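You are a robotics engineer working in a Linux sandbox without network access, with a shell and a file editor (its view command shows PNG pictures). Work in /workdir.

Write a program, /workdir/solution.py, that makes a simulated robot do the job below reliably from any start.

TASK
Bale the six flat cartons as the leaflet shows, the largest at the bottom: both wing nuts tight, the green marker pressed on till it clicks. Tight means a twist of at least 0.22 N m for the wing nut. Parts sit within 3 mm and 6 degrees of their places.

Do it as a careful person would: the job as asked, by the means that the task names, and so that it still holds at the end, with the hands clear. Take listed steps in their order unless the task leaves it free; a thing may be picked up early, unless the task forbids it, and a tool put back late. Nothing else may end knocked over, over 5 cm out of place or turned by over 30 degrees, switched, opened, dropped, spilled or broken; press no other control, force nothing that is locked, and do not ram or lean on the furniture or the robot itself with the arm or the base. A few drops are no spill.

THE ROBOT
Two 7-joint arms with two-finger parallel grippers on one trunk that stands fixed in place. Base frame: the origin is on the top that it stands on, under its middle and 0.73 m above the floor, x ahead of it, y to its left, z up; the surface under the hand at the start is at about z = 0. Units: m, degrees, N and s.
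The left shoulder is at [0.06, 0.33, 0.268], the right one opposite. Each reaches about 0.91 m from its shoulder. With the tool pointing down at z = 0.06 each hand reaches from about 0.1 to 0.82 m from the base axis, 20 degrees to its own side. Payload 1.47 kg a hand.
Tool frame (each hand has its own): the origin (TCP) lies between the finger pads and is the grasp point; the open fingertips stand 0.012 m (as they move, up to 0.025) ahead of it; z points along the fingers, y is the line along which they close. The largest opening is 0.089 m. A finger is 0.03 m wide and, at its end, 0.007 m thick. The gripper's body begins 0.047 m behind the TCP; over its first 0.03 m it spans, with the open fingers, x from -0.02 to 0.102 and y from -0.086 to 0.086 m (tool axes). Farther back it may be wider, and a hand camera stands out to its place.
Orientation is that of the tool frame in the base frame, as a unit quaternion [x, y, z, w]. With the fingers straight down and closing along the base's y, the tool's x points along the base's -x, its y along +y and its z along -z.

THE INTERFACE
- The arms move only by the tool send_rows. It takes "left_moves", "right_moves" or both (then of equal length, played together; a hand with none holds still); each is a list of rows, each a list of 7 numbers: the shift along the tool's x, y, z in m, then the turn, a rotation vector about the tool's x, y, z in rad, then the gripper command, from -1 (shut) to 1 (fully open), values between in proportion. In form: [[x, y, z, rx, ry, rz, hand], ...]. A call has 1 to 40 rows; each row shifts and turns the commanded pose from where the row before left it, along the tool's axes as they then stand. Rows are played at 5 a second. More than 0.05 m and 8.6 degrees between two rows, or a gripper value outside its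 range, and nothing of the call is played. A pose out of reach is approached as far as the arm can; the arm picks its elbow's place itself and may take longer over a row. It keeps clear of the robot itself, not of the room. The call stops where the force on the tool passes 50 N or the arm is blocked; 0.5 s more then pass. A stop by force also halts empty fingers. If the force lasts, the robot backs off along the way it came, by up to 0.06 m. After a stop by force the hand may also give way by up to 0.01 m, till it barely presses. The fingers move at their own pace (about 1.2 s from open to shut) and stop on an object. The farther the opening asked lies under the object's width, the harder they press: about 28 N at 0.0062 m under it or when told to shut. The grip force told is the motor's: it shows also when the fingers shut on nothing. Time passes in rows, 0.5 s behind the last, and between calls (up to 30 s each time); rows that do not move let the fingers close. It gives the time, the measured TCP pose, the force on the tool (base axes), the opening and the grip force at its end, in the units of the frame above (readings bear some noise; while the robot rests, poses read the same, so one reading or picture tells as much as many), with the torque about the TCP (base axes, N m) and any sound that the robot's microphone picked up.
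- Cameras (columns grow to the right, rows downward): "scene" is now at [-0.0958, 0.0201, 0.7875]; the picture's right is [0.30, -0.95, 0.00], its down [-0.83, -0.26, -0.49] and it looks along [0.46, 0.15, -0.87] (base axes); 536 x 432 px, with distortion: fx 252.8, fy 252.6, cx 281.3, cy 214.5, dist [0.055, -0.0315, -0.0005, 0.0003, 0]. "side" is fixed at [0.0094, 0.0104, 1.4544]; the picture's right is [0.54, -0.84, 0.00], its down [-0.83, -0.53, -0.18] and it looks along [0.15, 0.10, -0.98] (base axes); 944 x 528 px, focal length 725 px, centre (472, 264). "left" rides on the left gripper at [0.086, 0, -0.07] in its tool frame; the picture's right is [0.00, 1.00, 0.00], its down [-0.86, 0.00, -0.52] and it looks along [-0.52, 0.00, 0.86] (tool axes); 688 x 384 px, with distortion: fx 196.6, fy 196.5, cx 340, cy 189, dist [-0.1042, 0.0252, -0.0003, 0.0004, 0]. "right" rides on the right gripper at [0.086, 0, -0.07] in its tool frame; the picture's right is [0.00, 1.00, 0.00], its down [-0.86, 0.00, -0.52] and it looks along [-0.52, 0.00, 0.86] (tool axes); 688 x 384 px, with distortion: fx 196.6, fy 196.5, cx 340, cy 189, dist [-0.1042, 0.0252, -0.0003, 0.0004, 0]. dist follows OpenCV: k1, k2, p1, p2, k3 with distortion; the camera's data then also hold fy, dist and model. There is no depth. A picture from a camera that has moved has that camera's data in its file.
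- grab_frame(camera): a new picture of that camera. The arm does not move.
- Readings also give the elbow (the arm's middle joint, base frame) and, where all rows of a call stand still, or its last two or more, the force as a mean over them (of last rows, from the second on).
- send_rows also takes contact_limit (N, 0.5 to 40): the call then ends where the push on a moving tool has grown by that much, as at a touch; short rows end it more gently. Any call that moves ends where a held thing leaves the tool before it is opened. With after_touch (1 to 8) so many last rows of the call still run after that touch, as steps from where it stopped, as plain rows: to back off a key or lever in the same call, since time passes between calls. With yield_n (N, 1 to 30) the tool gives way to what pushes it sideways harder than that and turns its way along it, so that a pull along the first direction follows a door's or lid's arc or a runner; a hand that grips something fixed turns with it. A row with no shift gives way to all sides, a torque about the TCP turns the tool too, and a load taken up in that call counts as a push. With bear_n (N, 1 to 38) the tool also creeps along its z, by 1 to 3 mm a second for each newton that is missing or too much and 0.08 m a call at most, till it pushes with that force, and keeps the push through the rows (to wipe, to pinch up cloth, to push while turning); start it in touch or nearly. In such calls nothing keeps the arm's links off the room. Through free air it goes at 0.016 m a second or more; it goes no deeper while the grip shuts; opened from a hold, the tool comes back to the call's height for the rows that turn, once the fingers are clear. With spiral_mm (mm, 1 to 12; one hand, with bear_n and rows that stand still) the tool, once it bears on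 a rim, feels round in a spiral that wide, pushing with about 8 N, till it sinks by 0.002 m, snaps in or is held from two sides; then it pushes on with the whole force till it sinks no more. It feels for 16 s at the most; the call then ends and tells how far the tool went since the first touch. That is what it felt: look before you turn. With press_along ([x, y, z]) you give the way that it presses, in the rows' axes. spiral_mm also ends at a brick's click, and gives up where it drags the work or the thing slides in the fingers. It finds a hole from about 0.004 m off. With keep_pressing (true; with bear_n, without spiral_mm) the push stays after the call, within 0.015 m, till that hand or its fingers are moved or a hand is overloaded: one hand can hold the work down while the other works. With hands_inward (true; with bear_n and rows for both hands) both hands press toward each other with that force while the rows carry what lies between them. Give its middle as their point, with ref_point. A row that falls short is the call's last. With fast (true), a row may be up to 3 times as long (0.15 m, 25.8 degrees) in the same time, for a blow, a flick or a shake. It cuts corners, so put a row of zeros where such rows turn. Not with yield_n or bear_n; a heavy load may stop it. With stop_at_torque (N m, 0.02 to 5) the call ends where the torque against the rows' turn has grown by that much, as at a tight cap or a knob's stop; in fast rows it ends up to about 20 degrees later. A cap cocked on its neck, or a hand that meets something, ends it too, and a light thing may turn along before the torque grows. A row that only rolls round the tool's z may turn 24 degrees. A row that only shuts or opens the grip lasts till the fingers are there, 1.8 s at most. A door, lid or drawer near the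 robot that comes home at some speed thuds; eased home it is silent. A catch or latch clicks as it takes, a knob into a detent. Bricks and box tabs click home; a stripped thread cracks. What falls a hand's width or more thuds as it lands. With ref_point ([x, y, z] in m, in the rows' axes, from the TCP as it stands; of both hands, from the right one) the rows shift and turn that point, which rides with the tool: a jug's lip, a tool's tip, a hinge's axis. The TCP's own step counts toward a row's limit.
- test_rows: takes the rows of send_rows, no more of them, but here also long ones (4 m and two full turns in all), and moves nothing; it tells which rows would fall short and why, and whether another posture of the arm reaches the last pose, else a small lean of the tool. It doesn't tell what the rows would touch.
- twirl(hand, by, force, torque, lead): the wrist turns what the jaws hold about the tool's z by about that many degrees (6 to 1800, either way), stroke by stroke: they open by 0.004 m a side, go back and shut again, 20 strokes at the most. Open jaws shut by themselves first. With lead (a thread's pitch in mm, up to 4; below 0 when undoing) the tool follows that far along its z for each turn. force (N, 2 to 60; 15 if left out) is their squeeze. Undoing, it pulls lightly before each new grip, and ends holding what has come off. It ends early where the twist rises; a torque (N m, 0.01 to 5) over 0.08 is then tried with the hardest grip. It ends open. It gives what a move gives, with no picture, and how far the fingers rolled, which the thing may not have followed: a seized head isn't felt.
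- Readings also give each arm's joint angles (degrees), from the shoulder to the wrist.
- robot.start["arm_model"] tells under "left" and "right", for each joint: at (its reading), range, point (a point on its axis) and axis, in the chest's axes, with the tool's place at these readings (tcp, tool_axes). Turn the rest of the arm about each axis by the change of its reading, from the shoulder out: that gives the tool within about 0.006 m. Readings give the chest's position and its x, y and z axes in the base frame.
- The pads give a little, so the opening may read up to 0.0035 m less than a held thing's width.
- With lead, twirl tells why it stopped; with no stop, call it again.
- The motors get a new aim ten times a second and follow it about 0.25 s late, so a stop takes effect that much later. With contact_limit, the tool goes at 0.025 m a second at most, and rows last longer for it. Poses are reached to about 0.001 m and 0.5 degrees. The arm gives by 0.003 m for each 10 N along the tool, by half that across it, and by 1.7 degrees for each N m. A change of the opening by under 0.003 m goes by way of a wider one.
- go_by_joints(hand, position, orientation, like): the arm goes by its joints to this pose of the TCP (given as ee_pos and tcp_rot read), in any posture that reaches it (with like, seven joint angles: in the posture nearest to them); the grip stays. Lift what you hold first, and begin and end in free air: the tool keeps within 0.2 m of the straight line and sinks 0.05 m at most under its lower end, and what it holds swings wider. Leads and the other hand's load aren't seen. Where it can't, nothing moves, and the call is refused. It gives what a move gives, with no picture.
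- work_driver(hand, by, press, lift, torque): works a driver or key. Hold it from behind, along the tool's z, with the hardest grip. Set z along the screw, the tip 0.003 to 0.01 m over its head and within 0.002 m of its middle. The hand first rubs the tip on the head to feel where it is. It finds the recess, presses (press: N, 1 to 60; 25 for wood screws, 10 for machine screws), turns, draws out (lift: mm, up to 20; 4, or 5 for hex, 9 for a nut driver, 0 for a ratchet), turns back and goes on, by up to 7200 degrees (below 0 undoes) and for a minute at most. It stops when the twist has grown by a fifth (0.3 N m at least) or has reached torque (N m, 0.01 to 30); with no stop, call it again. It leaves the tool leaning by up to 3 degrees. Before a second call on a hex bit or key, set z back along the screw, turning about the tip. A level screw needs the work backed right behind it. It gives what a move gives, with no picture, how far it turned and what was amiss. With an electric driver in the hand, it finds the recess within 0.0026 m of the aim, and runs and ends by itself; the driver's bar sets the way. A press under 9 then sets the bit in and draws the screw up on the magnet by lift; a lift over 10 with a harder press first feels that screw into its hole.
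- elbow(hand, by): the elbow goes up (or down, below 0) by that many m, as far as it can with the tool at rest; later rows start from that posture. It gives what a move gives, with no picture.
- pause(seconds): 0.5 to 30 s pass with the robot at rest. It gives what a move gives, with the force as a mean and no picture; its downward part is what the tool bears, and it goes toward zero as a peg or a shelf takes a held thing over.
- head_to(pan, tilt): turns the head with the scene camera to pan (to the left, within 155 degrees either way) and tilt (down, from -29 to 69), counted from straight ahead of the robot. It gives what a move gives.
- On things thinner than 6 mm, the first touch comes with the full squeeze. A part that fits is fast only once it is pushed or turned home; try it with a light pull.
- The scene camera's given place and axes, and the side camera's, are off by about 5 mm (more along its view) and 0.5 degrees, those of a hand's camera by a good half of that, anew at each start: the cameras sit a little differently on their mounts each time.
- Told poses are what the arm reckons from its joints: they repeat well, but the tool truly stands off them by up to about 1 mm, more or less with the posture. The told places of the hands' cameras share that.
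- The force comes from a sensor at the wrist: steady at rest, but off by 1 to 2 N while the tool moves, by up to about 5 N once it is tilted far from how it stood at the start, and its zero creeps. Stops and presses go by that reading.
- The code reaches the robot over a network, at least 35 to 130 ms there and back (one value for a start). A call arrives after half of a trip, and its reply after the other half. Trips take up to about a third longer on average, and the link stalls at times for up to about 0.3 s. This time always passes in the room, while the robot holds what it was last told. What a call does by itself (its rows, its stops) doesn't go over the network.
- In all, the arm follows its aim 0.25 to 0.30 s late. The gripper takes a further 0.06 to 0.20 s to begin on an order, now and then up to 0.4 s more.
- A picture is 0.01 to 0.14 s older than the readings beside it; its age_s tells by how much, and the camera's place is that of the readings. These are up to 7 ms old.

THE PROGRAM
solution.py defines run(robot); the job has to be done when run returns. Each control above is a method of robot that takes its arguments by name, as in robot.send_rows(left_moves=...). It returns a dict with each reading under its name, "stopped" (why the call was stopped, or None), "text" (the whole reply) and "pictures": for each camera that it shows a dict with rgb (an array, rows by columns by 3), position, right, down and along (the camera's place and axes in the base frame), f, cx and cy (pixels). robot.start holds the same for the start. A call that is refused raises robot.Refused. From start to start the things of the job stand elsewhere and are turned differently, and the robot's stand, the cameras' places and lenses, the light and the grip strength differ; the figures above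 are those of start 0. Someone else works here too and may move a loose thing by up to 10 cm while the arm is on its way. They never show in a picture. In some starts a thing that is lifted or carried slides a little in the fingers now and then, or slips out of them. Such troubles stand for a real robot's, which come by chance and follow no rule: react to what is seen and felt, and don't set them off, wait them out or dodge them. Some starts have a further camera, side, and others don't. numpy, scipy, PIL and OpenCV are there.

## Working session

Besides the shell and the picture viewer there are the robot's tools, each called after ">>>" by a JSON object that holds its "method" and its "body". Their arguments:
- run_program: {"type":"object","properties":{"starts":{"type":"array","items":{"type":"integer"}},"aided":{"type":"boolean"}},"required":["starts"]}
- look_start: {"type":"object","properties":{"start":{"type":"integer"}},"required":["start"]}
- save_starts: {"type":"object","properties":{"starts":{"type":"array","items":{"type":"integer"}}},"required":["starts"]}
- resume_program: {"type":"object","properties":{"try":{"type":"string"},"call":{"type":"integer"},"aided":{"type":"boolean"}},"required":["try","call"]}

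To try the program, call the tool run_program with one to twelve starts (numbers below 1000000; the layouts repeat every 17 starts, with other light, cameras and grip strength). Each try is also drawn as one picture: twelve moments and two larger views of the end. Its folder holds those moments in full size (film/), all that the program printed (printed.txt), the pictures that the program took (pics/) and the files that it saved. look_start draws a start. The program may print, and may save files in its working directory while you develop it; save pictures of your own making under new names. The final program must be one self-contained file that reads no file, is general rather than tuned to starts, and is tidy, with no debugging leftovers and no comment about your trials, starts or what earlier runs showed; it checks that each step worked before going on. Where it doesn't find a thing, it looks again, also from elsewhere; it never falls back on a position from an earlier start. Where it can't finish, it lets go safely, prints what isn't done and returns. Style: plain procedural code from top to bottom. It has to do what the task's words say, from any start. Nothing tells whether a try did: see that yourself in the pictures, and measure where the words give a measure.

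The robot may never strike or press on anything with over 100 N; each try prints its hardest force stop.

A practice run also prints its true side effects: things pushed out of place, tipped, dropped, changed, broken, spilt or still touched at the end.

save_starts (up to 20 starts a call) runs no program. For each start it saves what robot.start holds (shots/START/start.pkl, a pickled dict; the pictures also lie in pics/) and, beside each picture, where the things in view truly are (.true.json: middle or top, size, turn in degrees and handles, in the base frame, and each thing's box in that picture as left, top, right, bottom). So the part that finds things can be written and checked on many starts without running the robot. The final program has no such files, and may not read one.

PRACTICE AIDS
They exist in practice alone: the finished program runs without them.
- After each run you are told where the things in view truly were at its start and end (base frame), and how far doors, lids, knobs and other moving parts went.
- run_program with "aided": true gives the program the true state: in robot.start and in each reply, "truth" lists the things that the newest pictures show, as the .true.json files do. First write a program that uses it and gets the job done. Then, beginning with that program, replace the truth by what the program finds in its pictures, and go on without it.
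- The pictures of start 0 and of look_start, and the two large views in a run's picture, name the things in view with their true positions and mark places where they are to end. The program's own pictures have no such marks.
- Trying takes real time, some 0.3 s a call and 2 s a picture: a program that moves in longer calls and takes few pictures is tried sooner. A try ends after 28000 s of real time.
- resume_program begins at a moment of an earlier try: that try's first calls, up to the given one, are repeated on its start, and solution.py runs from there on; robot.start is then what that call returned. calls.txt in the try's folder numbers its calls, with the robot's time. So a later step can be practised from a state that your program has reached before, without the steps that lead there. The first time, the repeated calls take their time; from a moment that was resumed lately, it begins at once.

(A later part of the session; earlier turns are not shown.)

```bash
cd /workdir && cat src/4_steps.py
```

```text
# ---------------------------------------------------------------- getting to know the table

def remember(kind, places):
    """Note where the loose things of a kind lie; they are obstacles too."""
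    job.loose[kind] = list(places)
    for index in range(WANTED[kind][0]):
        job.blocks[kind, index] = [block(place, place[2], SIZES[kind][:2], SIZES[kind][3]) for place in places[index:index + 1]]


def fix_board(board):
    job.board = np.asarray(board, float)
    job.blocks['board'] = [block(board, board[2], BOARD_SIZE, BOARD_TOP)]
    job.blocks['studs'] = [block(xy, 0, (0.008, 0.008), STUD_TOP) for xy in on_board(STUDS)]
    job.blocks['wall'] = [block(on_board([BENCH_BEHIND + 0.1, 0]), board[2], (0.2, 3), 1.0)]


def views_from(hand, yaw, stations):
    use(hand)
    views = []
    for xy in stations:
        travel(hand, spot(within_reach(hand, xy, low=0.22), HIGH, yaw), OPEN)
        views.append(look(hand))
    return views


def table_views(shift):
    """Pictures of the whole table from high up."""
    return (views_from('right', -90, grid([0.35], [-0.27, -0.07, 0.13])[0] + shift)
            + views_from('left', 90, grid([0.35], [0.22, 0.44])[0] + shift))


def rack_views(shift):
    """Pictures along the cartons that stand to the left of the board, if any are still there."""
    if not any(job.left[kind] for kind in CARTONS):
        return []
    return views_from('left', 180, on_board(grid([-0.03], [0.37, 0.29, 0.21])[0]) + shift / 4)


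def take_stock(table, rack):
    """Find the leaflets and every part that is still to be fitted."""
    leaflets = find(table, 'leaflet')
    if leaflets:
        job.blocks['leaflet'] = [
            block(place[:2] + (LEAFLET_DEPTH + share * LEAFLET_LEAN - SIZES['leaflet'][0]) / 2 * heading(place[2]), place[2],
                  (LEAFLET_DEPTH - share * LEAFLET_LEAN, LEAFLET_WIDTH), (share + 1 / 6) * LEAFLET_TOP)
            for place in leaflets for share in np.arange(6) / 6]
    for kind, count in job.left.items():
        views, around = (rack, on_board([0, 0.3])) if kind in CARTONS else (table, None)
        remember(kind, find(views, kind, around)[:count] if count else [])
        stand, size, top = ('rack', (0.11, 0.036), RACK_TOP) if kind in CARTONS else ('holder', (0.044, 0.044), HOLDER_TOP)
        if count == WANTED[kind][0] and kind in ('post', *CARTONS):
            job.blocks[stand] += [block(place, place[2], size, top) for place in job.loose[kind]]


def calibrate(hand, views):
    """Learn from the board how this hand's camera is mounted. Returns the board's place, as this hand sees it."""
    use(hand)
    touch = spot(within_reach(hand, job.board, high=0.7), BOARD_TOP + tip_reach(0), bearing(hand, job.board) + 180)
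    travel(hand, raised(hand, touch, HIGH), 0)
    move(hand, shifted(touch, [0, 0, 0.012]))
    if not feel(hand, shifted(touch, [0, 0, -0.012]), 3):
        raise Trouble('the board is not where it was seen')
    bot.offset[hand] = np.array([0, 0, measured(hand)[2] - touch[2]])
    bot.aim[hand] = measured(hand)
    views = [view for view in views if view.hand == hand]
    for wrist, aside in ((45, (0, 0.04)), (135, (-0.04, 0)), (225, (0, -0.04)), (315, (0.02, 0))):
        xy = within_reach(hand, job.board[:2] + aside, high=0.66)
        rise(hand, 0.17)
        travel(hand, spot(xy, 0.17, bearing(hand, xy) + wrist), OPEN)
        views.append(look(hand))
    move(hand, raised(hand, bot.aim[hand], HIGH))
    return fit_mount(hand, views)


SHIFTS = np.array([[0, 0], [0.12, 0.06], [-0.07, -0.08]])


def get_ready():
    """Find the board, calibrate both hands on it and find the parts."""
    for hand in HANDS:
        raise_elbow(hand, spot(PARK[hand], HIGH, bearing(hand, PARK[hand]) + 180))
    table = []
    for shift in SHIFTS:
        table += table_views(shift)
        balance(table)
        boards = find(table, 'board')
        if boards:
            break
    else:
        raise Trouble('the board was not found')
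    fix_board(boards[0])
    rack = rack_views(SHIFTS[0])
    boards = {hand: calibrate(hand, table + rack) for hand in HANDS[::-1]}
    fix_board(np.mean(list(boards.values()), 0))
    for hand in HANDS:
        bot.skew[hand][:2] = boards[hand][:2] - job.board[:2]
    take_stock(table, rack)
    if 'leaflet' not in job.blocks or any(len(job.loose[kind]) < count for kind, count in job.left.items()):
        take_stock(table + table_views(SHIFTS[1]), rack + rack_views(SHIFTS[1]))


def search(kind):
    """Look the table over anew, and from elsewhere too while a thing of this kind is missing."""
    table, rack = [], []
    for shift in SHIFTS:
        table += table_views(shift)
        rack += rack_views(shift)
        take_stock(table, rack)
        if len(job.loose[kind]) == job.left[kind]:
            return
        job.blocks['bare'] = []


# ---------------------------------------------------------------- taking and fitting parts

EVERY_WAY = range(0, 360, 15)
LEANS = ((0, 0.0), (20, 0.003), (-20, 0.003))


def upright_spot(kind, xy, level, yaw):
    """The spot from which the hand holds a carton that stands upright on a level."""
    short, long = CARTONS[kind]
    return spot(xy[:2] + (CARTON_END - long / 2) * heading(yaw), level + short - 0.001, yaw)


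def grasps(kind, place):
    """The ways to take a thing, as (spot, opening)."""
    both_ways = (place[2], place[2] + 180)
    if kind == 'post':
        return [(spot(place, 0.060 + higher, yaw, (0, lean)), 0.032) for yaw in EVERY_WAY for lean, higher in LEANS]
    if kind == 'marker':
        return [(spot(place, 0.029 + higher, yaw, (0, lean)), 0.042) for yaw in EVERY_WAY for lean, higher in LEANS]
    if kind == 'nut':
        return [(spot(place, NUT_GRASP + higher, yaw + off, (0, lean)), 0.036)
                for yaw in both_ways for off in (0, -18, 18) for lean, higher in LEANS]
    if kind == 'bar':
        return [(spot(place[:2] - off * heading(yaw), 0.028, yaw), width)
                for yaw in both_ways for off in (0.02, 0.032) for width in (0.05, 0.041)]
    return [(upright_spot(kind, place, RACK_FLOOR, yaw), 0.024) for yaw in both_ways]


def holds(hand, kind):
    return -0.004 < opening(hand) - SIZES[kind][1] < 0.003


def taking_options(kind, index, place):
    neighbours = [(other, slot) for other in CARTONS for slot in (0, 1) if kind in CARTONS]
    return [Option(hand, [shifted(grasp, [0, 0, 0.07]), grasp], width, [(kind, index), *neighbours], 0.02 * abs(grasp[5]))
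            for grasp, width in grasps(kind, place) for hand in HANDS]


def take(kind, goals):
    """Pick up a waiting thing with a hand that also reaches one of the goals. Returns the hand and the grasp's height."""
    reaches = {(hand, lean): any(strain(hand, shifted(goal, [0, 0, 0, 0, 0, lean])) < 0.97 for goal in goals)
               for hand in HANDS for lean, _ in LEANS}
    for attempt in range(6):
        if not job.loose[kind]:
            break
        hand, (hover, grasp), width, ((_, index), *_), _ = approach([
            option for index, place in enumerate(job.loose[kind]) for option in taking_options(kind, index, place)
            if reaches[option.hand, option.spots[0][5]]])
        others = list(job.loose[kind])
        place = others.pop(index)
        seen = locate(kind, look(hand), place)
        if seen is None:
            job.blocks['bare'].append(block(place, 0, (0.002, 0.002), 0))
            search(kind)
            continue
        remember(kind, [seen] + others)
        turn = wrap(seen[2] - place[2], 180)
        if np.linalg.norm(seen[:2] - place[:2]) > 0.006 or abs(turn) > 5:
            continue
        grasp = spot(seen[:2] + turned(grasp[:2] - place[:2], turn), grasp[2], grasp[3] + turn, grasp[4:])
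        move(hand, shifted(grasp, [0, 0, 0.045]))
        if not feel(hand, grasp, 5):
            height = measured(hand)[2]
            grip(hand, 0)
            if holds(hand, kind):
                remember(kind, others)
                sagged = np.subtract(SIZES[kind], (0, 0, 0.012, 0))
                bot.load[hand] = (body(sagged, seen) - grasp[:3]) @ axes_of(grasp)
                return hand, height
        grip(hand, width)
        rise(hand, hover[2])
    raise Trouble(f'the {NAMES[kind]} could not be picked up')


def let_go(hand):
    bot.load.clear()
    grip(hand, opening(hand) + 0.018)
    rise(hand, bot.aim[hand][2] + 0.05)


def fit(hand, kind, target, yaws, drop, rim, seat):
    """Carry the held part over its target and lower it past the rim to the seat.

    drop is how far the part's underside is below the TCP.
    """
    lean = bot.aim[hand][4:]
    overs = [spot(target, rim + drop + 0.025, yaw, lean) for yaw in yaws]
    over = approach([Option(hand, [over], opening(hand)) for over in overs]).spots[0]
    middle = held(kind, look(hand), drop)
    for count, nudge in enumerate(np.array([[0, 0], [0, 0], [3, 0], [-3, 0], [0, 3], [0, -3], [6, 0], [-6, 0]]) / 1000):
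        goal = spot(target + turned(nudge - [middle, 0], over[3]), rim + drop, over[3], lean)
        halfway = goal[2] - (rim - seat) / 2
        move(hand, shifted(goal, [0, 0, 0.008]))
        feel(hand, at_height(goal, seat + drop - 0.006), 3)
        if measured(hand)[2] > goal[2] - 0.002 and count == 0:
            drop, before = max(drop, measured(hand)[2] - rim), middle
            middle = held(kind, look(hand), drop)
            if abs(middle - before) > 0.0015:
                rise(hand, rim + drop + 0.008)
                continue
        if measured(hand)[2] > seat + drop + 0.003:
            press(hand, 8, spiral_mm=4)
        if measured(hand)[2] < halfway:
            return
        rise(hand, rim + drop + 0.008)
        middle = held(kind, look(hand), drop)
    raise Trouble(f'the {NAMES[kind]} does not go on')


def set_post(hole):
    hand, height = take('post', [spot(hole, 0.11, yaw) for yaw in EVERY_WAY])
    rise(hand, height + 0.04, step=0.015)
    fit(hand, 'post', hole, EVERY_WAY, height - POST_FOOT, BOARD_TOP, POST_FOOT)
    let_go(hand)
    seen = locate('post', look(hand), np.r_[hole, 0])
    if seen is None or np.linalg.norm(seen[:2] - hole) > 0.005:
        raise Trouble('the post does not stand in its hole')


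def laying(kind, level, yaw, share):
    """The hand's spot and opening while a carton's far edge sinks on the lower finger, from share 0 to share 1."""
    short, long = CARTONS[kind]
    slope, pitch = 50 + (np.degrees(np.arcsin(0.023 / short)) - 50) * share, 50 + 13 * share ** 1.5
    width, bite = CARTON_THICK + (0.085 - CARTON_THICK) * min(1, 1.15 * share), 0.026 - 0.006 * share
    ahead = (0.005 if kind == 'large' else 0.015) - 0.005 * share  # its near edge slips back by about that much
    out, up = (short * heading(slope) + width / 2 * heading(pitch + 90) + (tip_reach(width) - bite) * heading(pitch))
    xy = on_board([ahead - short / 2 + out, 0]) + (CARTON_END - long / 2) * heading(yaw)
    return spot(xy, level + up, yaw, (90 - pitch) * heading(job.board[2] + 90 - yaw)), width


def land(hand, place):
    """Set the held carton on its edge so gently that the pile stays put. Returns by how much it touched early."""
    backward = -axes_of(place)[:, 2]
    travel(hand, shifted(place, 0.035 * backward + [0, 0, 0.08]))
    move(hand, shifted(place, 0.035 * backward))
    move(hand, shifted(place, 0.0007 * backward), step=0.001, contact_limit=1.2)
    return (measured(hand) - place)[:3] @ backward


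def take_anew(hand, kind, level, yaw):
    """Let a carton that has slid in the fingers settle upright on the pile, and grip it in the right place."""
    place = upright_spot(kind, on_board([0.045, 0]), level, yaw)
    land(hand, place)
    for _ in range(5):
        grip(hand, CARTON_THICK + 0.005)
        move(hand, place, step=0.004)
        grip(hand, 0)
        aside = slid_aside(hand)
        if abs(aside) < 0.002:
            return
        place = shifted(place, np.clip(aside, -0.012, 0.012) * axes_of(place)[:, 0])


def lay_carton(kind, level):
    """Stand a carton on the pile by its near edge and lower its far edge on the opening fingers."""
    stands = [laying(kind, level, job.board[2] + side, 0)[0] for side in (90, -90)]
    hand, height = take(kind, stands)
    stand = min(stands, key=lambda place: strain(hand, place))
    rise(hand, height + 0.06, step=0.02)
    for attempt in range(4):
        if land(hand, stand) < 0.003 + 0.002 * attempt and (attempt > 1 or abs(slid_aside(hand)) < 0.004):
            break
        take_anew(hand, kind, level, stand[3])
    else:
        raise Trouble(f'a {NAMES[kind]} keeps sliding in the fingers')
    bot.load.clear()
    grip(hand, CARTON_THICK + 0.005)
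    play(hand, [laying(kind, level, stand[3], share) for share in np.arange(1, 17) / 16], contact_limit=8)
    move(hand, shifted(bot.aim[hand], -0.035 * axes_of(bot.aim[hand])[:, 2]), step=0.005)
    rise(hand, 0.15)


def pushing_spots(xy, level, outward):
    """The spots where the shut fingers, just over a level, touch a side that faces outward."""
    spots, outward = [], np.r_[outward, 0]
    for yaw in yaw_of(outward) + np.array([90, -90]):
        for lean in ((0, 0), (20, 0), (-20, 0), (0, 20), (0, -20)):
            _, across, along = axes_of(spot(xy, 0, yaw, lean)).T
            corner = at_level(xy, level + 0.002 + 0.015 * heading(abs(lean[1]))[1]) + 0.005 * max(along @ outward, 0) * outward
            tcp = corner - tip_reach(0) * along + FINGER_THICK * np.sign(across @ outward) * across
            spots.append(spot(tcp, tcp[2], yaw, lean))
    return spots


def push_edge(kind, level, side, along, further):
    """Push a carton's edge in to its line with the shut fingers; side is the edge's outward normal on the board."""
    edge = on_board(side * (np.array(CARTONS[kind]) / 2 - further) + along * np.abs(side[::-1]))
    outward = turned(side, job.board[2])
    hand, (_, outer, inner) = approach([
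        Option(hand, [shifted(inner, [*0.02 * outward, 0.016]), shifted(inner, 0.02 * outward), inner], 0, ['pile'],
               0.02 * np.hypot(*inner[4:])) for inner in pushing_spots(edge, level, outward) for hand in HANDS])[:2]
    if not feel(hand, outer, 3):
        feel(hand, inner, 5)
        move(hand, shifted(bot.aim[hand], 0.004 * outward))
    rise(hand, outer[2] + 0.03)


def view_of_pile():
    over = spot(on_board([-0.04, 0]), 0.21, job.board[2] + 180)
    return look(approach([Option(hand, [spot(within_reach(hand, over, high=0.7), 0.21, over[3])], OPEN) for hand in HANDS]).hand)


def square_carton(kind, level):
    """Push the top carton to the middle of the board, till a picture shows it there."""
    trim, pushed = np.zeros(len(EDGES)), np.zeros(len(EDGES), bool)
    for allowed in np.array([12, 13, 15, 17, 20, 22, 25]) / 10000:
        off = off_centre(kind, level, view_of_pile())
        across, lengthwise = off[0], off[1:].mean()
        askew = abs(np.degrees((off[1] - off[2]) / (EDGES[1][1] - EDGES[2][1]))) > 3
        if np.hypot(across, lengthwise) < allowed and not askew:
            return
        left_over = np.array([across, lengthwise, lengthwise])
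        trim += 0.6 * left_over * pushed * (np.abs(left_over) < 0.003)
        pushed = np.array([abs(across) > 0.0008] + [abs(lengthwise) > 0.0008 or askew] * 2)
        signs = np.sign(off if askew else left_over)
        for index in np.flatnonzero(pushed):
            side, along = EDGES[index]
            push_edge(kind, level, signs[index] * np.array(side), along, signs[index] * trim[index])
    raise Trouble(f'a {NAMES[kind]} does not lie in the middle')


def set_bar():
    yaws = job.board[2] + np.array([90, -90])
    hand, drop = take('bar', [spot(job.board, 0.15, yaw) for yaw in yaws])
    rise(hand, drop + 0.03, step=0.01)
    fit(hand, 'bar', job.board[:2], yaws, drop, STUD_TOP, STACK_TOP)
    let_go(hand)
    seen, score = settle([view_of_pile()], 'bar', job.board + [0, 0, 90], 0.008, STACK_TOP)
    if score < WANTED['bar'][1] or np.linalg.norm(seen[:2] - job.board[:2]) > 0.005 or abs(seen[2] - job.board[2] - 90) > 2:
        raise Trouble('the press bar does not lie on the studs')


def twist(hand):
    return bot.reading[hand + '_moment'][2]


def half_turn(nut, **options):
    """Take a nut by its hub and turn it down by up to half a turn. Returns True once it is tight.

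    nut.start is the spot, wound back, where its wings lie between the fingers.
    """
    hand = nut.hand
    move(hand, nut.start, SWING)
    if np.linalg.norm(measured(hand)[:2] - nut.start[:2]) > 0.001:
        move(hand, nut.start)
    slack = twist(hand)
    grip(hand, 0)
    if not holds(hand, 'nut'):
        raise Trouble('the wing nut is not between the fingers')
    before, axis = measured(hand), nut.start[:2]
    if roll(hand, -min(180, roll_of(hand, nut.start) - 15), PITCH / 2, **options):
        while roll_of(hand, bot.aim[hand]) > 20 and twist(hand) - slack < TIGHT:
            roll(hand, -5, rest=4)
    else:
        axis = (before[:2] + measured(hand)[:2]) / 2  # the stud has led the hand round its own axis
    tight = twist(hand) - slack >= TIGHT
    grip(hand, SWING)
    yaw = bot.aim[hand][3] + 180 * (roll_of(hand, bot.aim[hand]) < 165)
    nut.start = spot(0.3 * nut.start[:2] + 0.7 * axis, max(nut.start[2] - PITCH / 2, BAR_TOP + NUT_GRASP), yaw)
    return tight


def set_nut(stud):
    """Put a nut on a stud. Returns the way its wings point."""
    hand, drop = take('nut', [spot(stud, 0.15, yaw) for yaw in EVERY_WAY])
    rise(hand, drop + 0.03, step=0.015)
    fit(hand, 'nut', stud, bearing(hand, stud) + np.array([290, 260, 110, 80]), drop, STUD_TOP, THREAD_START)
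    bot.load.clear()
    grip(hand, SWING)
    return bot.aim[hand][3]


def run_down(hand, stud, yaw):
    """Catch the thread of a nut that sits on a stud, and turn the nut down till it nearly meets the bar."""
    yaw += 180 * (roll_of(hand, spot(stud, 0, yaw)) < 180)
    nut = SimpleNamespace(hand=hand, start=spot(stud, THREAD_START + NUT_GRASP, yaw))
    for _ in range(2):
        half_turn(nut, bear_n=4)
    while nut.start[2] > BAR_TOP + NUT_GRASP + 0.002 and not half_turn(nut, stop_at_torque=TIGHT / 2):
        pass
    if nut.start[2] > BAR_TOP + NUT_GRASP + 0.004:
        raise Trouble('a wing nut binds before it is down')
    rise(hand, 0.16)
    return nut


def tighten(nut):
    use(nut.hand)
    travel(nut.hand, at_height(nut.start, 0.15), SWING)
    if not any(half_turn(nut, stop_at_torque=TIGHT / 2) for _ in range(20)):
        raise Trouble('a wing nut does not get tight')
    rise(nut.hand, 0.16)


def clicked():
    return any('snap' in sound or 'click' in sound for sound in bot.sounds)


def set_marker():
    hand, drop = take('marker', [spot(job.board, 0.15, yaw) for yaw in EVERY_WAY])
    rise(hand, drop + 0.03, step=0.015)
    bot.sounds.clear()
    fit(hand, 'marker', job.board[:2], EVERY_WAY, drop, STACK_TOP + PIN_TOP, BAR_TOP)
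    for force in (8, 12, 16):
        if not clicked():
            press(hand, force)
    let_go(hand)
    if not clicked():
        raise Trouble('the marker did not click')
```

```bash
cd /workdir && cat src/5_rescue.py; cat dev/x9.py; cat dev/wrap.py; cat dev/mk.sh dev/build.sh
```

```text
# ---------------------------------------------------------------- getting a fallen part back

def close_views(kind, point):
    """Pictures of a point from three sides."""
    views = []
    for wrist in (70, 180, 290):
        places = {hand: within_reach(hand, point, high=0.66) for hand in HANDS}
        lowest = point[2] + (0.18 if kind == 'bar' else 0.115)
        options = [Option(hand, [spot(xy, lowest + higher, bearing(hand, xy) + wrist + aside)], OPEN,
                          cost=5 * higher + 0.003 * abs(aside) + 8 * np.linalg.norm(xy - point[:2]))
                   for hand, xy in places.items() for higher in (0, 0.04, 0.08, 0.13, 0.19) for aside in (0, 30, -30)]
        with suppress(Trouble):
            views.append(without_lookalikes(look(approach(options).hand), kind))
    return views


def leads(kind, hint):
    """Points where a missing part may be: the hinted one, then whatever pictures from high up suggest."""
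    if hint is not None:
        yield hint
    views = []
    for shift in SHIFTS:
        views += [without_lookalikes(view, kind) for view in table_views(shift)]
        fits = [pose_of(views[-5:], kind, point) for point in blobs(views, kind, 6)]
        yield from [middle for middle, _, share in sorted(fits, key=lambda fit: -fit[2])[:3] if share > SHOWN / 3]


def track_down(kind, hint):
    """The middle and the axes of a missing part."""
    for point in leads(kind, hint):
        views = close_views(kind, point)
        if len(views) > 1:
            middle, axes, share = pose_of(views, kind, point)
            points = points_of(kind, middle, axes)
            if share > SHOWN and -0.004 < points[:, 2].min() < ground(points[:, :2], (*LEVELS, 'rack')).max() + 0.012:
                return middle, axes
    raise Trouble(f'the {NAMES[kind]} was not found')


def pinches(kind, axes):
    """The ways to pinch a part that lies with these axes."""
    length, width, foot, top = SIZES[kind]
    lengthwise, across, up = axes.T
    if kind == 'bar':
        return [Pinch(across, width, along * lengthwise) for along in (0.02, -0.02, 0.035, -0.035)]
    level = np.r_[heading(yaw_of(up) + 90), 0]
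    if kind == 'nut':
        ways = [Pinch(across, width, -0.005 * up), Pinch(up, top - 0.001, np.zeros(3))]
        ways += [Pinch(across, 0.004, 0.005 * up + out * lengthwise, (0, -10, 10)) for out in (0.025, -0.025)]
        # On its side, it is pinched between its upper wing and its hub, over the lower wing.
        upper = level * np.sign(level @ lengthwise * lengthwise[2])
        return ways + [Pinch(level, 0.032, 0.0055 * upper, (0, -8, 8), (0.004,))] * int(abs(up[2]) < 0.4)
    sides = heading(np.arange(0, 180, 15)).T @ [level, np.cross(up, level)]
    return ([Pinch(side, width, along * up) for side in sides for along in ((0.025, -0.025, 0.012, -0.012) if kind == 'post' else (0,))]
            + [Pinch(up, top - foot, np.zeros(3))])


def righting(kind, load, axis, width):
    """The lean of the hand that sets a held part down most nearly upright, and the tilt that is left."""
    gripper, best = np.vstack(gripper_parts(width)), (0.0, 180.0)
    axis = axis * np.sign(axis[0] - axis[2]) if kind == 'post' else axis
    wanted = np.degrees(np.arctan2(axis[0], -axis[2]))
    for lean in sorted(np.clip([wanted, *range(-30, 71, 5)], -30, 70), key=lambda lean: abs(wrap(lean - wanted))):
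        up = axes_of(spot((0, 0), 0, 0, (0, lean)))[2]
        if (gripper @ up).min() > (load @ up).min() + (0.001 if kind == 'post' else -0.008):
            return lean, np.degrees(np.arccos(np.clip(axis @ up, -1, 1)))
    return best


def rescuing_options(kind, middle, axes, random):
    """The ways to take a part however it lies; those that can then stand it up cost least."""
    points = points_of(kind, middle, axes)
    underside = max(points[:, 2].min(), ground(middle[:2]))
    options = []
    for closing, width, offset, leans, bites in pinches(kind, axes):
        point, fingers = middle + offset, np.vstack(gripper_parts(width + 0.014)[:2])
        for across, lean, bite in product((closing, -closing), leans, bites) if abs(closing[2]) < 0.55 else []:
            tool = Rotation.from_euler('ZXY', [yaw_of(across) - 90, np.degrees(np.arcsin(across[2])), lean], degrees=True).as_matrix() @ DOWN
            grasp = spot_of(point - tool @ [-0.015 * lean / 30, 0, tip_reach(width)] - [0, 0, bite], tool)
            grasp[2] = max(grasp[2], underside + 0.0008 - (fingers @ tool[2]).min())
            depth = tip_reach(width) - (point - grasp[:3]) @ tool[:, 2]
            _, tilt = righting(kind, (points - grasp[:3]) @ tool, axes[:, 2] @ tool, width)
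            cost = (int(tilt > TOPPLE[kind]) + int(tilt > 105) + 0.005 * tilt + 0.004 * abs(lean) + 0.5 * abs(across[2])
                    + 60 * max(0.008 - depth, 0) + 0.7 * (width < 0.01) + 0.3 * random.random())
            options += [Option(hand, [shifted(grasp, [0, 0, 0.06]), grasp], min(width + 0.014, OPEN), cost=cost)
                        for hand in HANDS if depth > 0.002]
    return [option for option in options if merit(option) > -np.inf]


def set_down(hand, lean):
    """Set the held part on a free spot of the table beside the board. Returns the point where it was left."""
    cells = on_board(grid(np.arange(-0.08, 0.31, 0.03), np.arange(-0.38, -0.19, 0.03)).reshape(-1, 2))
    rooms = np.array([min(clearance([spot(xy, 0, 0)], np.zeros((1, 3)), ['table']), 0.09) for xy in cells])
    load = bot.load[hand] @ axes_of(spot((0, 0), 0, 0, lean)).T
    downs = [(spot(cells[index] - turned(load.mean(0)[:2], yaw), 0.001 - load[:, 2].min(), yaw, lean), rooms[index])
             for index in np.argsort(-rooms)[:30] for yaw in EVERY_WAY]
    _, down = approach([Option(hand, [shifted(down, [0, 0, 0.03]), down], min(opening(hand) + 0.018, OPEN), ['table'],
                               np.linalg.norm(down[:2] - bot.aim[hand][:2]) - 10 * room) for down, room in downs]).spots
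    feel(hand, shifted(down, [0, 0, -0.02]), 2)
    left_at = down[:3] + axes_of(down) @ bot.load[hand].mean(0)
    let_go(hand)
    rise(hand, 0.14)
    return left_at


def stand_up(kind, middle, axes, options):
    """Take a fallen part and set it down on the open table, as nearly upright as the hand can turn it."""
    hand, (hover, grasp), width = approach(options)[:3]
    move(hand, shifted(grasp, [0, 0, 0.035]))
    if feel(hand, grasp, 4) and measured(hand)[2] > grasp[2] + 0.003:
        raise Trouble(f'the fingers do not get down beside the {NAMES[kind]}')
    grip(hand, 0)
    if not max(width - 0.029, 0.002) < opening(hand) < width - 0.007:
        grip(hand, width)
        raise Trouble(f'the {NAMES[kind]} is not between the fingers')
    bot.load[hand] = (points_of(kind, middle, axes) - grasp[:3]) @ axes_of(grasp)
    lean, _ = righting(kind, bot.load[hand], axes[:, 2] @ axes_of(grasp), opening(hand))
    rise(hand, hover[2], step=0.01)
    return set_down(hand, (0, lean))


def push_clear(kind, middle, axes, random):
    """Push a part that the fingers cannot get round toward open space. Returns where it was left."""
    points = points_of(kind, middle, axes)
    outline, options = at_level(points[:, :2], middle[2]) @ DOWN, []
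    for way in heading(np.arange(0, 360, 20)).T:
        rooms = [min(clearance([spot(far * way, 0, 0)], outline, below=0), 0.03) for far in (0.01, 0.02, 0.03, 0.04)]
        cramp = max(0.24 - min(radius_of(hand, middle[:2] + 0.04 * way) for hand in HANDS), 0)
        for level in np.linspace(points[:, 2].min(), points[:, 2].max() - 0.005, 5) if min(rooms[1:]) > 0 else []:
            behind = middle[:2] + way * (((points - middle)[points[:, 2] > level + 0.002, :2] @ way).min() - 0.003)
            options += [Option(hand, [shifted(start, by) for by in ([0, 0, 0.04], [0], 0.02 * way, 0.043 * way)], 0,
                               cost=0.01 * np.hypot(*start[4:]) + 40 * cramp + 30 * (level - sum(rooms)) + 0.5 * random.random())
                        for start in pushing_spots(behind, level, -way) for hand in HANDS]
    hand, (_, start, _, end) = approach(options)[:2]
    if feel(hand, start, 3) and measured(hand)[2] > start[2] + 0.003:
        raise Trouble(f'the fingers do not get down beside the {NAMES[kind]}')
    feel(hand, at_height(end, bot.aim[hand][2]), 6)
    left_at = middle + (bot.aim[hand] - start)[:3]
    rise(hand, 0.14)
    return left_at


def free_hands():
    """Set down what a hand still holds, and get it clear. Returns the point where a part was left, if any."""
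    hand, left_at = bot.busy, None
    try:
        if hand in bot.load and opening(hand) > 0.002:
            rise(hand, bot.aim[hand][2] + 0.04, step=0.01)
            left_at = set_down(hand, bot.aim[hand][4:])
    except Trouble:
        if opening(hand) > 0.002:
            feel(hand, at_height(bot.aim[hand], 0.02), 3)
    bot.load.clear()
    grip(hand, min(opening(hand) + 0.01, OPEN))
    rise(hand, 0.16)
    return left_at


def rescue(kind, hint, seat, awkward):
    """Find a part that has gone astray and get it to stand where it can be taken like any other.

    An awkward one is moved at least once. If it turns out to stand at its seat already, returns its yaw there.
    """
    random, misses = np.random.default_rng(int(bot.reading['clock'])), 0
    for attempt in range(TRIES):
        middle, axes = track_down(kind, hint)
        length, width, foot, top = SIZES[kind]
        upright, level = (abs(axes[2, 2]) if kind == 'post' else axes[2, 2]) > 0.985, middle[2] - (top - foot) / 2
        place = np.r_[middle[:2], yaw_of(axes[:, 0]) * (length != width)]
        if upright and seat is not None and np.linalg.norm(np.r_[middle[:2], level] - seat) < 0.005:
            return place[2]
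        if upright and level < 0.007 and not awkward and max(map(merit, taking_options(kind, -1, place))) > 0:
            remember(kind, [place] + job.loose[kind])
            return None
        options = rescuing_options(kind, middle, axes, random) if misses % 3 < 2 else []
        try:
            hint = stand_up(kind, middle, axes, options) if options else push_clear(kind, middle, axes, random)
            awkward, misses = False, 0
        except Trouble as trouble:
            print(f'Trying again: {trouble}.')
            left_at, misses = free_hands(), misses + 1
            hint = None if isinstance(trouble, Slipped) else middle if left_at is None else left_at
    raise Trouble(f'the {NAMES[kind]} could not be stood up again')


# ---------------------------------------------------------------- the job

def with_part(kind, step, *arguments, seat=None):
    """Do a step that fits one part, and do it anew if the part slips away or does not go on."""
    for attempt in range(6):
        try:
            result = step(*arguments)
            break
        except Trouble as trouble:
            print(f'Trying again: {trouble}.')
        hint, awkward = free_hands(), len(job.loose[kind]) == job.left[kind]
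        if kind in CARTONS:
            search(kind)
            if len(job.loose[kind]) < job.left[kind]:
                raise Trouble(f'a {NAMES[kind]} is not in the rack')
            continue
        if awkward:
            hint = at_level(job.loose[kind][0][:2], 0.01)
            remember(kind, job.loose[kind][1:])
        result = rescue(kind, hint, seat, awkward)
        if result is not None:
            break
    else:
        raise Trouble(f'the {NAMES[kind]} could not be fitted')
    job.left[kind] -= 1
    return result


def bale():
    get_ready()
    for hole in sorted(on_board(HOLES), key=lambda hole: radius_of('left', hole)):
        with_part('post', set_post, hole, seat=at_level(hole, POST_FOOT))
        job.blocks['posts'].append(block(hole, 0, (0.014, 0.014), POST_TOP))
    for count, kind in enumerate(['large', 'large', 'medium', 'medium', 'small', 'small']):
        level = BOARD_TOP + count * CARTON_THICK
        with_part(kind, lay_carton, kind, level)
        job.blocks['pile'].append(block(job.board, job.board[2], CARTONS[kind], level + CARTON_THICK))
        square_carton(kind, level)
    with_part('bar', set_bar, seat=at_level(job.board[:2], STACK_TOP))
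    job.blocks['bar'] = [block(job.board, job.board[2] + 90, BAR_SIZE, BAR_TOP)]
    job.blocks['pin'] = [block(job.board, 0, (0.008, 0.008), STACK_TOP + PIN_TOP)]
    nuts = []
    for stud in on_board(STUDS):
        yaw = with_part('nut', set_nut, stud, seat=at_level(stud, THREAD_START))
        job.blocks['nuts'].append(block(stud, 0, (WING_SPAN, WING_SPAN), BAR_TOP + NUT_TOP + 0.004))
        nuts.append(run_down(bot.busy, stud, yaw))
    for nut in (nuts[1], nuts[0], nuts[1]):
        tighten(nut)
    job.tight = True
    with_part('marker', set_marker)


def run(robot):
    bot.robot, bot.reading, bot.busy = robot, robot.start, HANDS[0]
    for hand in HANDS:
        bot.offset[hand], bot.skew[hand], bot.mount[hand] = np.zeros(3), np.zeros(3), np.zeros(6)
        bot.aim[hand], bot.width[hand] = measured(hand), opening(hand)
    job.left = {kind: WANTED[kind][0] for kind in ('post', *CARTONS, 'bar', 'nut', 'marker')}
    job.blocks = {name: [] for name in ('holder', 'rack', 'posts', 'pile', 'nuts', 'bare')}
    job.blocks['table'] = [block((0, 0), 0, (3, 3), 0)]
    job.blocks['robot'] = ([block(xy, 0, (0.09, 0.09), 0.3) for xy in (*SHOULDER.values(), (0, 0))]
                           + [block(xy, 0, (0.11, 0.11), 0.015) for xy in SHOULDER.values()])
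    try:
        bale()
        print('The bale is done.')
    except (Trouble, robot.Refused) as trouble:
        undone = [f'fit {count} x {NAMES[kind]}' for kind, count in job.left.items() if count] + ['tighten the nuts'] * (not job.tight)
        print(f'Stopped: {trouble}. Not done: {", ".join(undone)}.')
    try:
        if bot.load or bot.aim[bot.busy][2] < 0.15:
            free_hands()
        for hand in HANDS:
            park(hand)
    except (Trouble, robot.Refused) as trouble:
        print(f'The hands stay where they are: {trouble}.')
END_OUT = 0.094
FAULTS = iter([(0, 0, 0), (4, 0.005, None), (0, 0.010, 0), (-6, 0, 0), (0, 0, 0), (6, 0.006, -0.006)])
_grasps = grasps
def grasps(kind, place):
    th, dz, dx = DEV.fault
    short, long = CARTONS[kind]
    if dx is None: dx = -(short - 0.001) * np.tan(np.radians(th))
    return [(spot(place[:2] - (long / 2 - END_OUT + dx) * heading(yaw), RACK_FLOOR + short - 0.001 + dz, yaw, (0, th)), 0.024) for yaw in (place[2], place[2] + 180)]
def taking_options(kind, index, place):
    neighbours = [(other, slot) for other in CARTONS for slot in (0, 1) if kind in CARTONS]
    return [Option(hand, [shifted(g, [0, 0, 0.07]), g], width, [(kind, index), *neighbours]) for g, width in grasps(kind, place) for hand in ['left']]
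def lay_carton(kind, level):
    global LEANS
    DEV.fault = next(FAULTS); LEANS = ((DEV.fault[0], 0),)
    short, long = CARTONS[kind]
    ahead = 0.005 if kind == 'large' else 0.015
    stand = laying_spot(kind, level, job.board[2] + 90, 50, 50, CARTON_THICK, 0.026, ahead)
    aside = -(long / 2 - END_OUT) * heading(stand[3])
    stand = shifted(stand, aside)
    hand, height = take(kind, [stand])
    rise(hand, height + 0.06, step=0.02)
    travel(hand, shifted(stand, [*0.02 * heading(job.board[2]), 0.11]))
    backward = -axes_of(stand)[:, 2]
    move(hand, shifted(stand, 0.03 * backward))
    L('fault', DEV.fault, 'stand', stand)
    DEV.stack.append('air:' + kind); L('truth', brief(nearest(kind, stand[:3]))) if look(hand) else 0; DEV.stack.pop()
    move(hand, shifted(stand, 0.0007 * backward), step=0.001, contact_limit=1.2)
    L('early %.4f' % ((measured(hand) - stand)[:3] @ backward))
    bot.load.clear()
    grip(hand, CARTON_THICK + 0.005)
    move(hand, stand, step=0.004)
    DEV.stack.append('stand:' + kind); v = look(hand); DEV.stack.pop()
    L('truth', [brief(t) for t in DEV.truth if 'flat carton' in t['name'] and abs(t['centre'][1] - job.board[1]) < 0.1])
    last_slope, path = np.degrees(np.arcsin(0.023 / short)), []
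    for share in np.arange(1, 17) / 16:
        width = CARTON_THICK + (0.085 - CARTON_THICK) * min(1, 1.15 * share)
        path.append((shifted(laying_spot(kind, level, stand[3], 50 + (last_slope - 50) * share, 50 + 13 * share ** 1.5, width,
                                 0.026 - 0.006 * share, ahead - 0.005 * share), aside), width))
    play(hand, path)
    move(hand, shifted(bot.aim[hand], -0.035 * axes_of(bot.aim[hand])[:, 2]), step=0.005)
    rise(hand, 0.15)
    DEV.stack.append('square_carton:' + kind); view_of_pile(); DEV.stack.pop()
def bale():
    restore_state(STATE)
    for count, kind in enumerate(['large', 'large', 'medium', 'medium', 'small', 'small']):
        level = BOARD_TOP + count * CARTON_THICK
        lay_carton(kind, level); job.left[kind] -= 1
        job.blocks['pile'].append(block(job.board, job.board[2], CARTONS[kind], level + CARTON_THICK))


# ================= DEV WRAPPER (not part of the final program) =================
import pickle, functools, traceback, time, os
np.set_printoptions(precision=4, suppress=True, linewidth=220)
DEV = SimpleNamespace(log=open('log.txt', 'w'), truth=[], n=0, tag='x', calls=0, stack=[], events=[])
def L(*a):
    print(f"{DEV.calls:4d} {bot.reading['clock'] if bot.reading else 0:7.1f}", '  ' * len(DEV.stack), *a, file=DEV.log, flush=True)
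TNAMES = {'post': 'guide post', 'bar': 'press bar', 'nut': 'wing nut', 'marker': 'bale marker', 'large': 'large flat', 'medium': 'medium flat', 'small': 'small flat', 'leaflet': 'leaflet'}
def T(kind, truth=None):
    return [t for t in (DEV.truth if truth is None else truth) if TNAMES[kind] in t['name']]
def nearest(kind, p):
    ts = T(kind)
    return min(ts, key=lambda t: np.linalg.norm(np.array(t['centre'][:len(p)]) - p)) if ts else None
def brief(t):
    return t and (t['centre'], t['yaw'], t['tilt'])
def measured_of(r, h):
    old = bot.reading; bot.reading = r; m = measured(h)[3:].round().astype(int).tolist(); bot.reading = old; return m
class Spy:
    def __init__(self, robot): self.r = robot; self.Refused = robot.Refused; self.start = robot.start if 'left_ee_pos' in robot.start else robot.pause(seconds=0.5)
    def __getattr__(self, name):
        def call(**kw):
            r = getattr(self.r, name)(**kw); DEV.calls += 1
            t = r.get('truth')
            if t is not None: DEV.truth = t['things'] if isinstance(t, dict) else t
            if name == 'test_rows' and 'every row is in reach' not in r['text']: L('TEST', r['text'][:160].replace('\n', ' '))
            if name in ('send_rows', 'go_by_joints', 'elbow'):
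                h = kw.get('hand') or ('left' if 'left_moves' in kw else 'right')
                opt = {k: v for k, v in kw.items() if not k.endswith('moves') and name == 'send_rows'}
                heard = [l for l in r['text'].split('\n') if l.startswith('heard')]
                L('.', h[0], len(kw.get(h + '_moves', [])), opt or (name if name != 'send_rows' else ''), r[h + '_ee_pos'], 'a', measured_of(r, h), 'w', r[h + '_opening'], 'F', r[h + '_contact_force'], 'Mz', r[h + '_moment'][2], 'J', np.round(r[h + '_joint angles']).astype(int).tolist(), (r['stopped'] or '')[:75].replace('stopped in ', '').replace('the force on the tool changed', 'TOUCH'), heard or '')
                short = [l for l in r['text'].split('\n') if 'short' in l]
                if short: L('SHORT', short); DEV.events.append((DEV.calls, short[0][:200]))
                if heard or (r['stopped'] and not any(k in r['stopped'] for k in ('changed by', 'torque grew', 'it sank'))):
                    DEV.events.append((DEV.calls, '/'.join(DEV.stack[1:3]), (r['stopped'] or '').split(':')[1][:30] if r['stopped'] else '', *heard))
            return r
        return call
def traced(name, show=True):
    f = globals()[name]
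    @functools.wraps(f)
    def g(*a, **k):
        args = ' '.join(str(x) for x in a if isinstance(x, (str, float, int, tuple)) or (isinstance(x, np.ndarray) and x.size < 7))
        L('>', name, args); DEV.stack.append(name + ':' + ''.join(x for x in a if isinstance(x, str)))
        try:
            r = f(*a, **k)
        except Exception as e:
            DEV.stack.pop(); L('!', name, repr(e)); raise
        DEV.stack.pop()
        if show and r is not None: L('<', name, r)
        return r
    globals()[name] = g
_look = look
def look(hand):
    v = _look(hand); DEV.n += 1
    tag = DEV.stack[-1].replace(':', '_') if DEV.stack else 'x'
    d = {k: x for k, x in vars(v).items() if k not in ('light', 'tint', 'free', 'shades')}; d.update(truth=DEV.truth, mount=bot.mount[hand].copy(), offset=bot.offset[hand].copy(), skew=bot.skew[hand].copy(), cast=dict(bot.cast), board=job.board, opening=opening(hand), stack=list(DEV.stack), call=DEV.calls)
    d['rgb'] = cv2.imencode('.png', v.rgb)[1]
    os.makedirs('v', exist_ok=True); pickle.dump(d, open(f'v/{DEV.n:03d}_{tag}.pkl', 'wb')); v.truth = DEV.truth
    L('look', DEV.n, tag)
    return v
def tplace(t): return np.array([*t['centre'][:2], t['yaw']])
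def event(*a): DEV.events.append((DEV.calls, *a)); L('EVENT', *a)
def versus(kind, p, truth=None):
    ts = T(kind, truth)
    if not ts: return None
    d = min((p - tplace(t) for t in ts), key=lambda d: np.hypot(*d[:2]))
    return np.r_[d[:2] * 1000, wrap(d[2], 180) * (kind not in ('post', 'marker'))].round(1)
_locate, _held, _off, _stock, _approach = locate, held, off_centre, take_stock, approach
def locate(kind, view, place):
    r = _locate(kind, view, place); e = None if r is None else versus(kind, r)
    L('truth', brief(nearest(kind, place[:2])), 'score %.2f' % settle([view], kind, place, 0.012)[1], 'err', e)
    if r is None: event('not at place', kind, place[:2].round(3).tolist(), brief(nearest(kind, place[:2])))
    elif e is not None and np.hypot(*e[:2]) > (8 if kind in CARTONS else 4): event('locate err', kind, e.tolist())
    return r
def held(kind, view, drop):
    t = nearest(kind, view.place[:3])
    if t: L('truth held', brief(t), np.r_[turned(np.array(t['centre'][:2]) - view.place[:2], -view.place[3]), t['foot_top_z'][0] - view.place[2] + drop] * 1000, round(wrap(t['yaw'] - view.place[3], 180), 1))
    return _held(kind, view, drop)
def off_centre(kind, level, view):
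    ts = [t for t in T(kind) if np.linalg.norm(tplace(t)[:2] - job.board[:2]) < 0.12]
    if ts: t = max(ts, key=lambda t: t['centre'][2]); L('truth', brief(t), (tplace(t)[:2] - job.board[:2].round(2) - [0.005 * np.sign(job.board[0] - job.board[0].round(2)), 0]) * 1000)
    return _off(kind, level, view)
def take_stock(table, rack):
    _stock(table, rack); truth = [t for v in table + rack for t in v.truth]
    L('board', job.board, 'offsets', {h: bot.offset[h] + bot.skew[h] for h in HANDS}, 'leaflets', [b[:3] for b in job.blocks.get('leaflet', [])[::6]], brief((T('leaflet', truth) or [None])[0]))
    for kind in job.left:
        es = [versus(kind, p, truth) for p in job.loose[kind]]; L('stock', kind, job.loose[kind], es)
        if len(es) < job.left[kind] or any(e is not None and np.hypot(*e[:2]) > (30 if kind in CARTONS else 8) for e in es): event('stock', kind, [None if e is None else e.tolist() for e in es])
_slid = slid_aside
def slid_aside(hand):
    r = _slid(hand); p = measured(hand); k = [s.split(':')[1] for s in DEV.stack if s.startswith('lay_carton')][0]; t = nearest(k, p[:3])
    if t:
        true = (t['centre'] - p[:3]) @ axes_of(p)[:, 0] + CARTONS[k][1] / 2 - CARTON_END; L('truth', brief(t), 'aside %.4f' % true)
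        if abs(true - r) > 0.003: event('slid_aside err', k, round(true, 4), round(r, 4))
    return r
def approach(options):
    o = _approach(options); L('chose', o.hand, o.spots[-1], o.width, 'room %.4f' % clearance(o.spots, hand_points(o.hand, o.width), o.skip), 'strain %.2f' % max(strain(o.hand, p) for p in o.spots))
    return o
_pose_of = pose_of
def pose_of(views, kind, near):
    t0 = time.process_time(); m, A, s = _pose_of(views, kind, near)
    ts = T(kind, [t for v in views for t in v.truth]); t = min(ts, key=lambda t: np.linalg.norm(t['centre'] - m)) if ts else None
    L('pose_of', kind, 'near', np.round(near, 3), '->', m, 'tilt %.0f axis %.0f xyaw %.0f share %.2f' % (np.degrees(np.arccos(np.clip(A[2, 2], -1, 1))), yaw_of(A[:, 2]), yaw_of(A[:, 0]), s), 'truth', brief(t), t and ((m - t['centre']) * 1000).round(1), '%.1fs' % (time.process_time() - t0))
    return m, A, s
for _n in ('calibrate', 'set_post', 'lay_carton', 'land', 'take_anew', 'slid_aside', 'square_carton', 'push_edge', 'set_bar', 'set_nut', 'run_down', 'tighten', 'set_marker', 'take', 'fit', 'locate', 'held', 'off_centre', 'search', 'rescue', 'track_down', 'close_views', 'stand_up', 'push_clear', 'set_down', 'free_hands', 'bale'):
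    if _n in globals(): traced(_n, _n not in ('close_views', 'track_down'))
_with_part = with_part
def checkpoint(tag):
    os.makedirs('ck', exist_ok=True)
    pickle.dump(({k: v for k, v in vars(bot).items() if k not in ('robot', 'reading')}, vars(job)), open(f'ck/{DEV.calls:04d}_{tag}.pkl', 'wb'))
def with_part(kind, *a, **k):
    checkpoint(kind); return _with_part(kind, *a, **k)
def restore_state(text):
    import base64
    b, j = pickle.loads(base64.b64decode(text)); fresh = dict(job.blocks); vars(bot).update(b); vars(job).update(j)
    job.blocks = {**fresh, **job.blocks}; job.blocks.pop('bale', None)
_run = run
def run(robot):
    try:
        _run(Spy(robot))
    except Exception as e:
        print(traceback.format_exc(), file=DEV.log, flush=True); print('EXC', repr(e)[:200], DEV.calls)
    print('calls', DEV.calls, 'cpu %.0f' % time.process_time(), 'events', DEV.events)
#!/bin/bash
# mk.sh checkpoint.pkl|- extra.py ... : dev build with a STATE constant and experiments
cd /workdir; ck=$1; shift
{ if [ "$ck" != - ]; then echo "STATE = '$(base64 -w0 $ck)'"; fi; cat "$@"; } > /tmp/extra.py
bash dev/build.sh dev /tmp/extra.py
#!/bin/bash
# build.sh [final|dev|stub] [extra.py]
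cd /workdir; cat src/*.py > solution.py
[ "$1" = final ] && exit
python - "$@" <<'PY'
import sys
w=open('dev/wrap.py').read()
if sys.argv[1]=='stub': w=w.replace('#STUBS',open('dev/stubs.py').read())
if len(sys.argv)>2: w+=open(sys.argv[2]).read()
open('solution.py','a').write(w)
PY
python -c "import ast;ast.parse(open('solution.py').read())"
```

```bash
cd /workdir && cat dev/dry.py; nproc; free -g; cat dev/t16.py dev/rs.sh dev/lg.sh
```

```text
# offline planning check: perfect kinematics, no physics
import glob,json,sys,pickle,traceback
src=''.join(open(f).read() for f in sorted(glob.glob('/workdir/src/*.py'))); exec(src)
np.set_printoptions(precision=3,suppress=True,linewidth=200)
def layout(s):
    ts={}
    for f in glob.glob(f'/workdir/shots/{s}/pics/*.true.json'):
        d=json.load(open(f)); d=d['things'] if isinstance(d,dict) else d
        for t in d: ts[(t['name'],tuple(t.get('centre',[])))]=t
    return list(ts.values())
TNAMES = {'post': 'guide post', 'bar': 'press bar', 'nut': 'wing nut', 'marker': 'bale marker', 'large': 'large flat', 'medium': 'medium flat', 'small': 'small flat', 'leaflet': 'leaflet'}
def T(kind): return [t for t in TR if TNAMES[kind] in t['name']]
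def tplace(t): return np.array([*t['centre'][:2], t['yaw']])
LOG=[]; W={'left':0,'right':0}
def play(hand,path,**o):
    if not path: return
    st=max(strain(hand,p) for p,w in path)
    if st>1.02: LOG.append(f'STRAIN {st:.2f} {hand} {[f.name for f in traceback.extract_stack()[-5:-1]]}')
    bot.aim[hand]=path[-1][0].copy(); bot.width[hand]=path[-1][1]; N[0]+=len(path)
def measured(hand): return bot.aim[hand].copy()
def opening(hand): return max(bot.width[hand],0.0)
def holds(h,k): return True
def look(hand): return SimpleNamespace(hand=hand,place=measured(hand))
def feel(hand,goal,force):
    move(hand,goal); return traceback.extract_stack()[-2].name=='calibrate'
def raise_elbow(hand,goal): bot.aim[hand]=goal
def fit_mount(*a): return BOARD()
def balance(v): pass
def in_reach(*a): return True
def BOARD(): return np.r_[np.mean([t['centre'][:2] for t in T('post')],0)+[.07,.285],0]
def locate(kind,view,place): return place
def held(*a): return 0
SL=[0]
def slid_aside(h):
    SL[0]+=1
    return 0.01*(SL[0]%3==1)
CNT=[0]
def off_centre(*a):
    CNT[0]+=1
    return np.ones(3)*[0,.004,-.004][CNT[0]%3]
def half_turn(nut,**o): move(nut.hand,nut.start,0.062); nut.start[2]=BAR_TOP+NUT_GRASP; return True
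def press(hand,f,**o): bot.sounds.append('snap')
def find(views,kind,around=None):
    B=BOARD()
    if kind=='board': return [B]
    if kind=='leaflet':
        t=(T('leaflet') or [dict(centre=[0.6,0.33],yaw=-90)])[0]
        return [np.r_[np.array(t['centre'][:2])-0.0765*heading(t['yaw']+90),t['yaw']+90],B+[.225,-.78,0]]
    if kind in CARTONS: return [B+[0,y,0] for y in dict(small=(.206,.274),medium=(.24,.342),large=(.304,.372))[kind]]
    return [tplace(t)*[1,1,kind not in('post','marker')] for t in T(kind)]
_ap=approach
def approach(options):
    r=_ap(options); room=clearance(r.spots,hand_points(r.hand,r.width),r.skip); fr=traceback.extract_stack()
    st=max(strain(r[0],p) for p in r[1])
    if room<0.005 or r[1][0][5] or st>.93: LOG.append(f'{fr[-3].name}/{fr[-2].name} {r[0]} {r[1][-1]} room {room:.4f} strain {st:.2f}')
    return r
def search(kind): raise ValueError(sys.exc_info()[1])
def free_hands(): raise ValueError(repr(sys.exc_info()[1])+str([f.name for f in traceback.extract_tb(sys.exc_info()[2])]))
def settle(views,kind,place,*a,**k): return place,1.0
def grip(hand,w): bot.width[hand]=w
class R:
    Refused=KeyError
if __name__=='__main__':
  for s in map(int,sys.argv[1:]) if len(sys.argv)>1 else range(17):
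    TR=layout(s); job.blocks.clear(); bot.load.clear(); job.loose.clear(); bot.busy=None; job.board=None; LOG.clear(); N=[0]; CNT[0]=0
    bot.reading={h+k:v for h in HANDS for k,v in (('_elbow',[0,0,1]),('_joint angles',[0]*7))}
    for h in HANDS: bot.aim[h]=spot(PARK[h],HIGH,0); bot.width[h]=OPEN
    R.start=bot.reading
    try: run(R); res='ok'
    except Exception as e: res=repr(e)+str([f.name for f in traceback.extract_tb(e.__traceback__)][2:])
    print(s,res,N); 
    for l in dict.fromkeys(LOG): print('    ',l)
2
               total        used        free      shared  buff/cache   available
Mem:               3           0           3           0           0           3
Swap:              0           0           0
import sys,glob,pickle,numpy as np
for run in sys.argv[1:]:
    print('==',run)
    last=None
    for f in sorted(glob.glob(f'runs/{run}/v/*.pkl')):
        d=pickle.load(open(f,'rb'))
        if d['board'] is None: continue
        B=np.array([0.265 if d['board'][0]<0.29 else 0.315, round(d['board'][1]*20)/20])
        ts=[t for t in d['truth'] if 'flat carton' in t['name'] and np.linalg.norm(np.array(t['centre'][:2])-B)<0.1 and t['centre'][2]<0.07]
        ts.sort(key=lambda t:t['centre'][2])
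        s=' '.join('%d:(%+d,%+d,%+d)'%(round((t['centre'][2]-0.0235)/0.0068),*np.round((np.array(t['centre'][:2])-B)*1000),(t['yaw']+180)%180-90) for t in ts)
        if ts and ('square' in f or s!=last): print(d['call'],f.split('/')[-1][:22].ljust(22),s)
        if ts: last=s
#!/bin/bash
# rs.sh run : short log of the rescues
grep -E "EVENT|pose_of|> stand_up|< set_down|> set_down|< rescue|^ *[0-9]+ +[0-9.]+ +! |SHORT|chose.*" /workdir/runs/$1/log.txt | awk '/chose/{if(su){print; su=0}; next} /stand_up|> set_down/{su=1} /pose_of/{if($0 ~ /share (-|0\.0)/) next} {print}' | sed -E 's/ +/ /g; s/near \[[^]]*\] //; s/np.float64//' | cut -c1-${2:-170}
#!/bin/bash
# lg.sh run from to  : compact log lines
awk -v a=$2 -v b=$3 '$1>=a && $1<=b' /workdir/runs/$1/log.txt | sed -E 's/ +/ /g; s/ J \[[^]]*\]//; s/\{.contact_limit.: ([0-9]+)\}/c\1/; s/\{.bear_n.: ([0-9]+), .press_along.: \[[^]]*\]/{bear \1/; s/.stop_at_torque.: /T/; s/the torque grew by/TQ/' | cut -c1-${4:-190}
```

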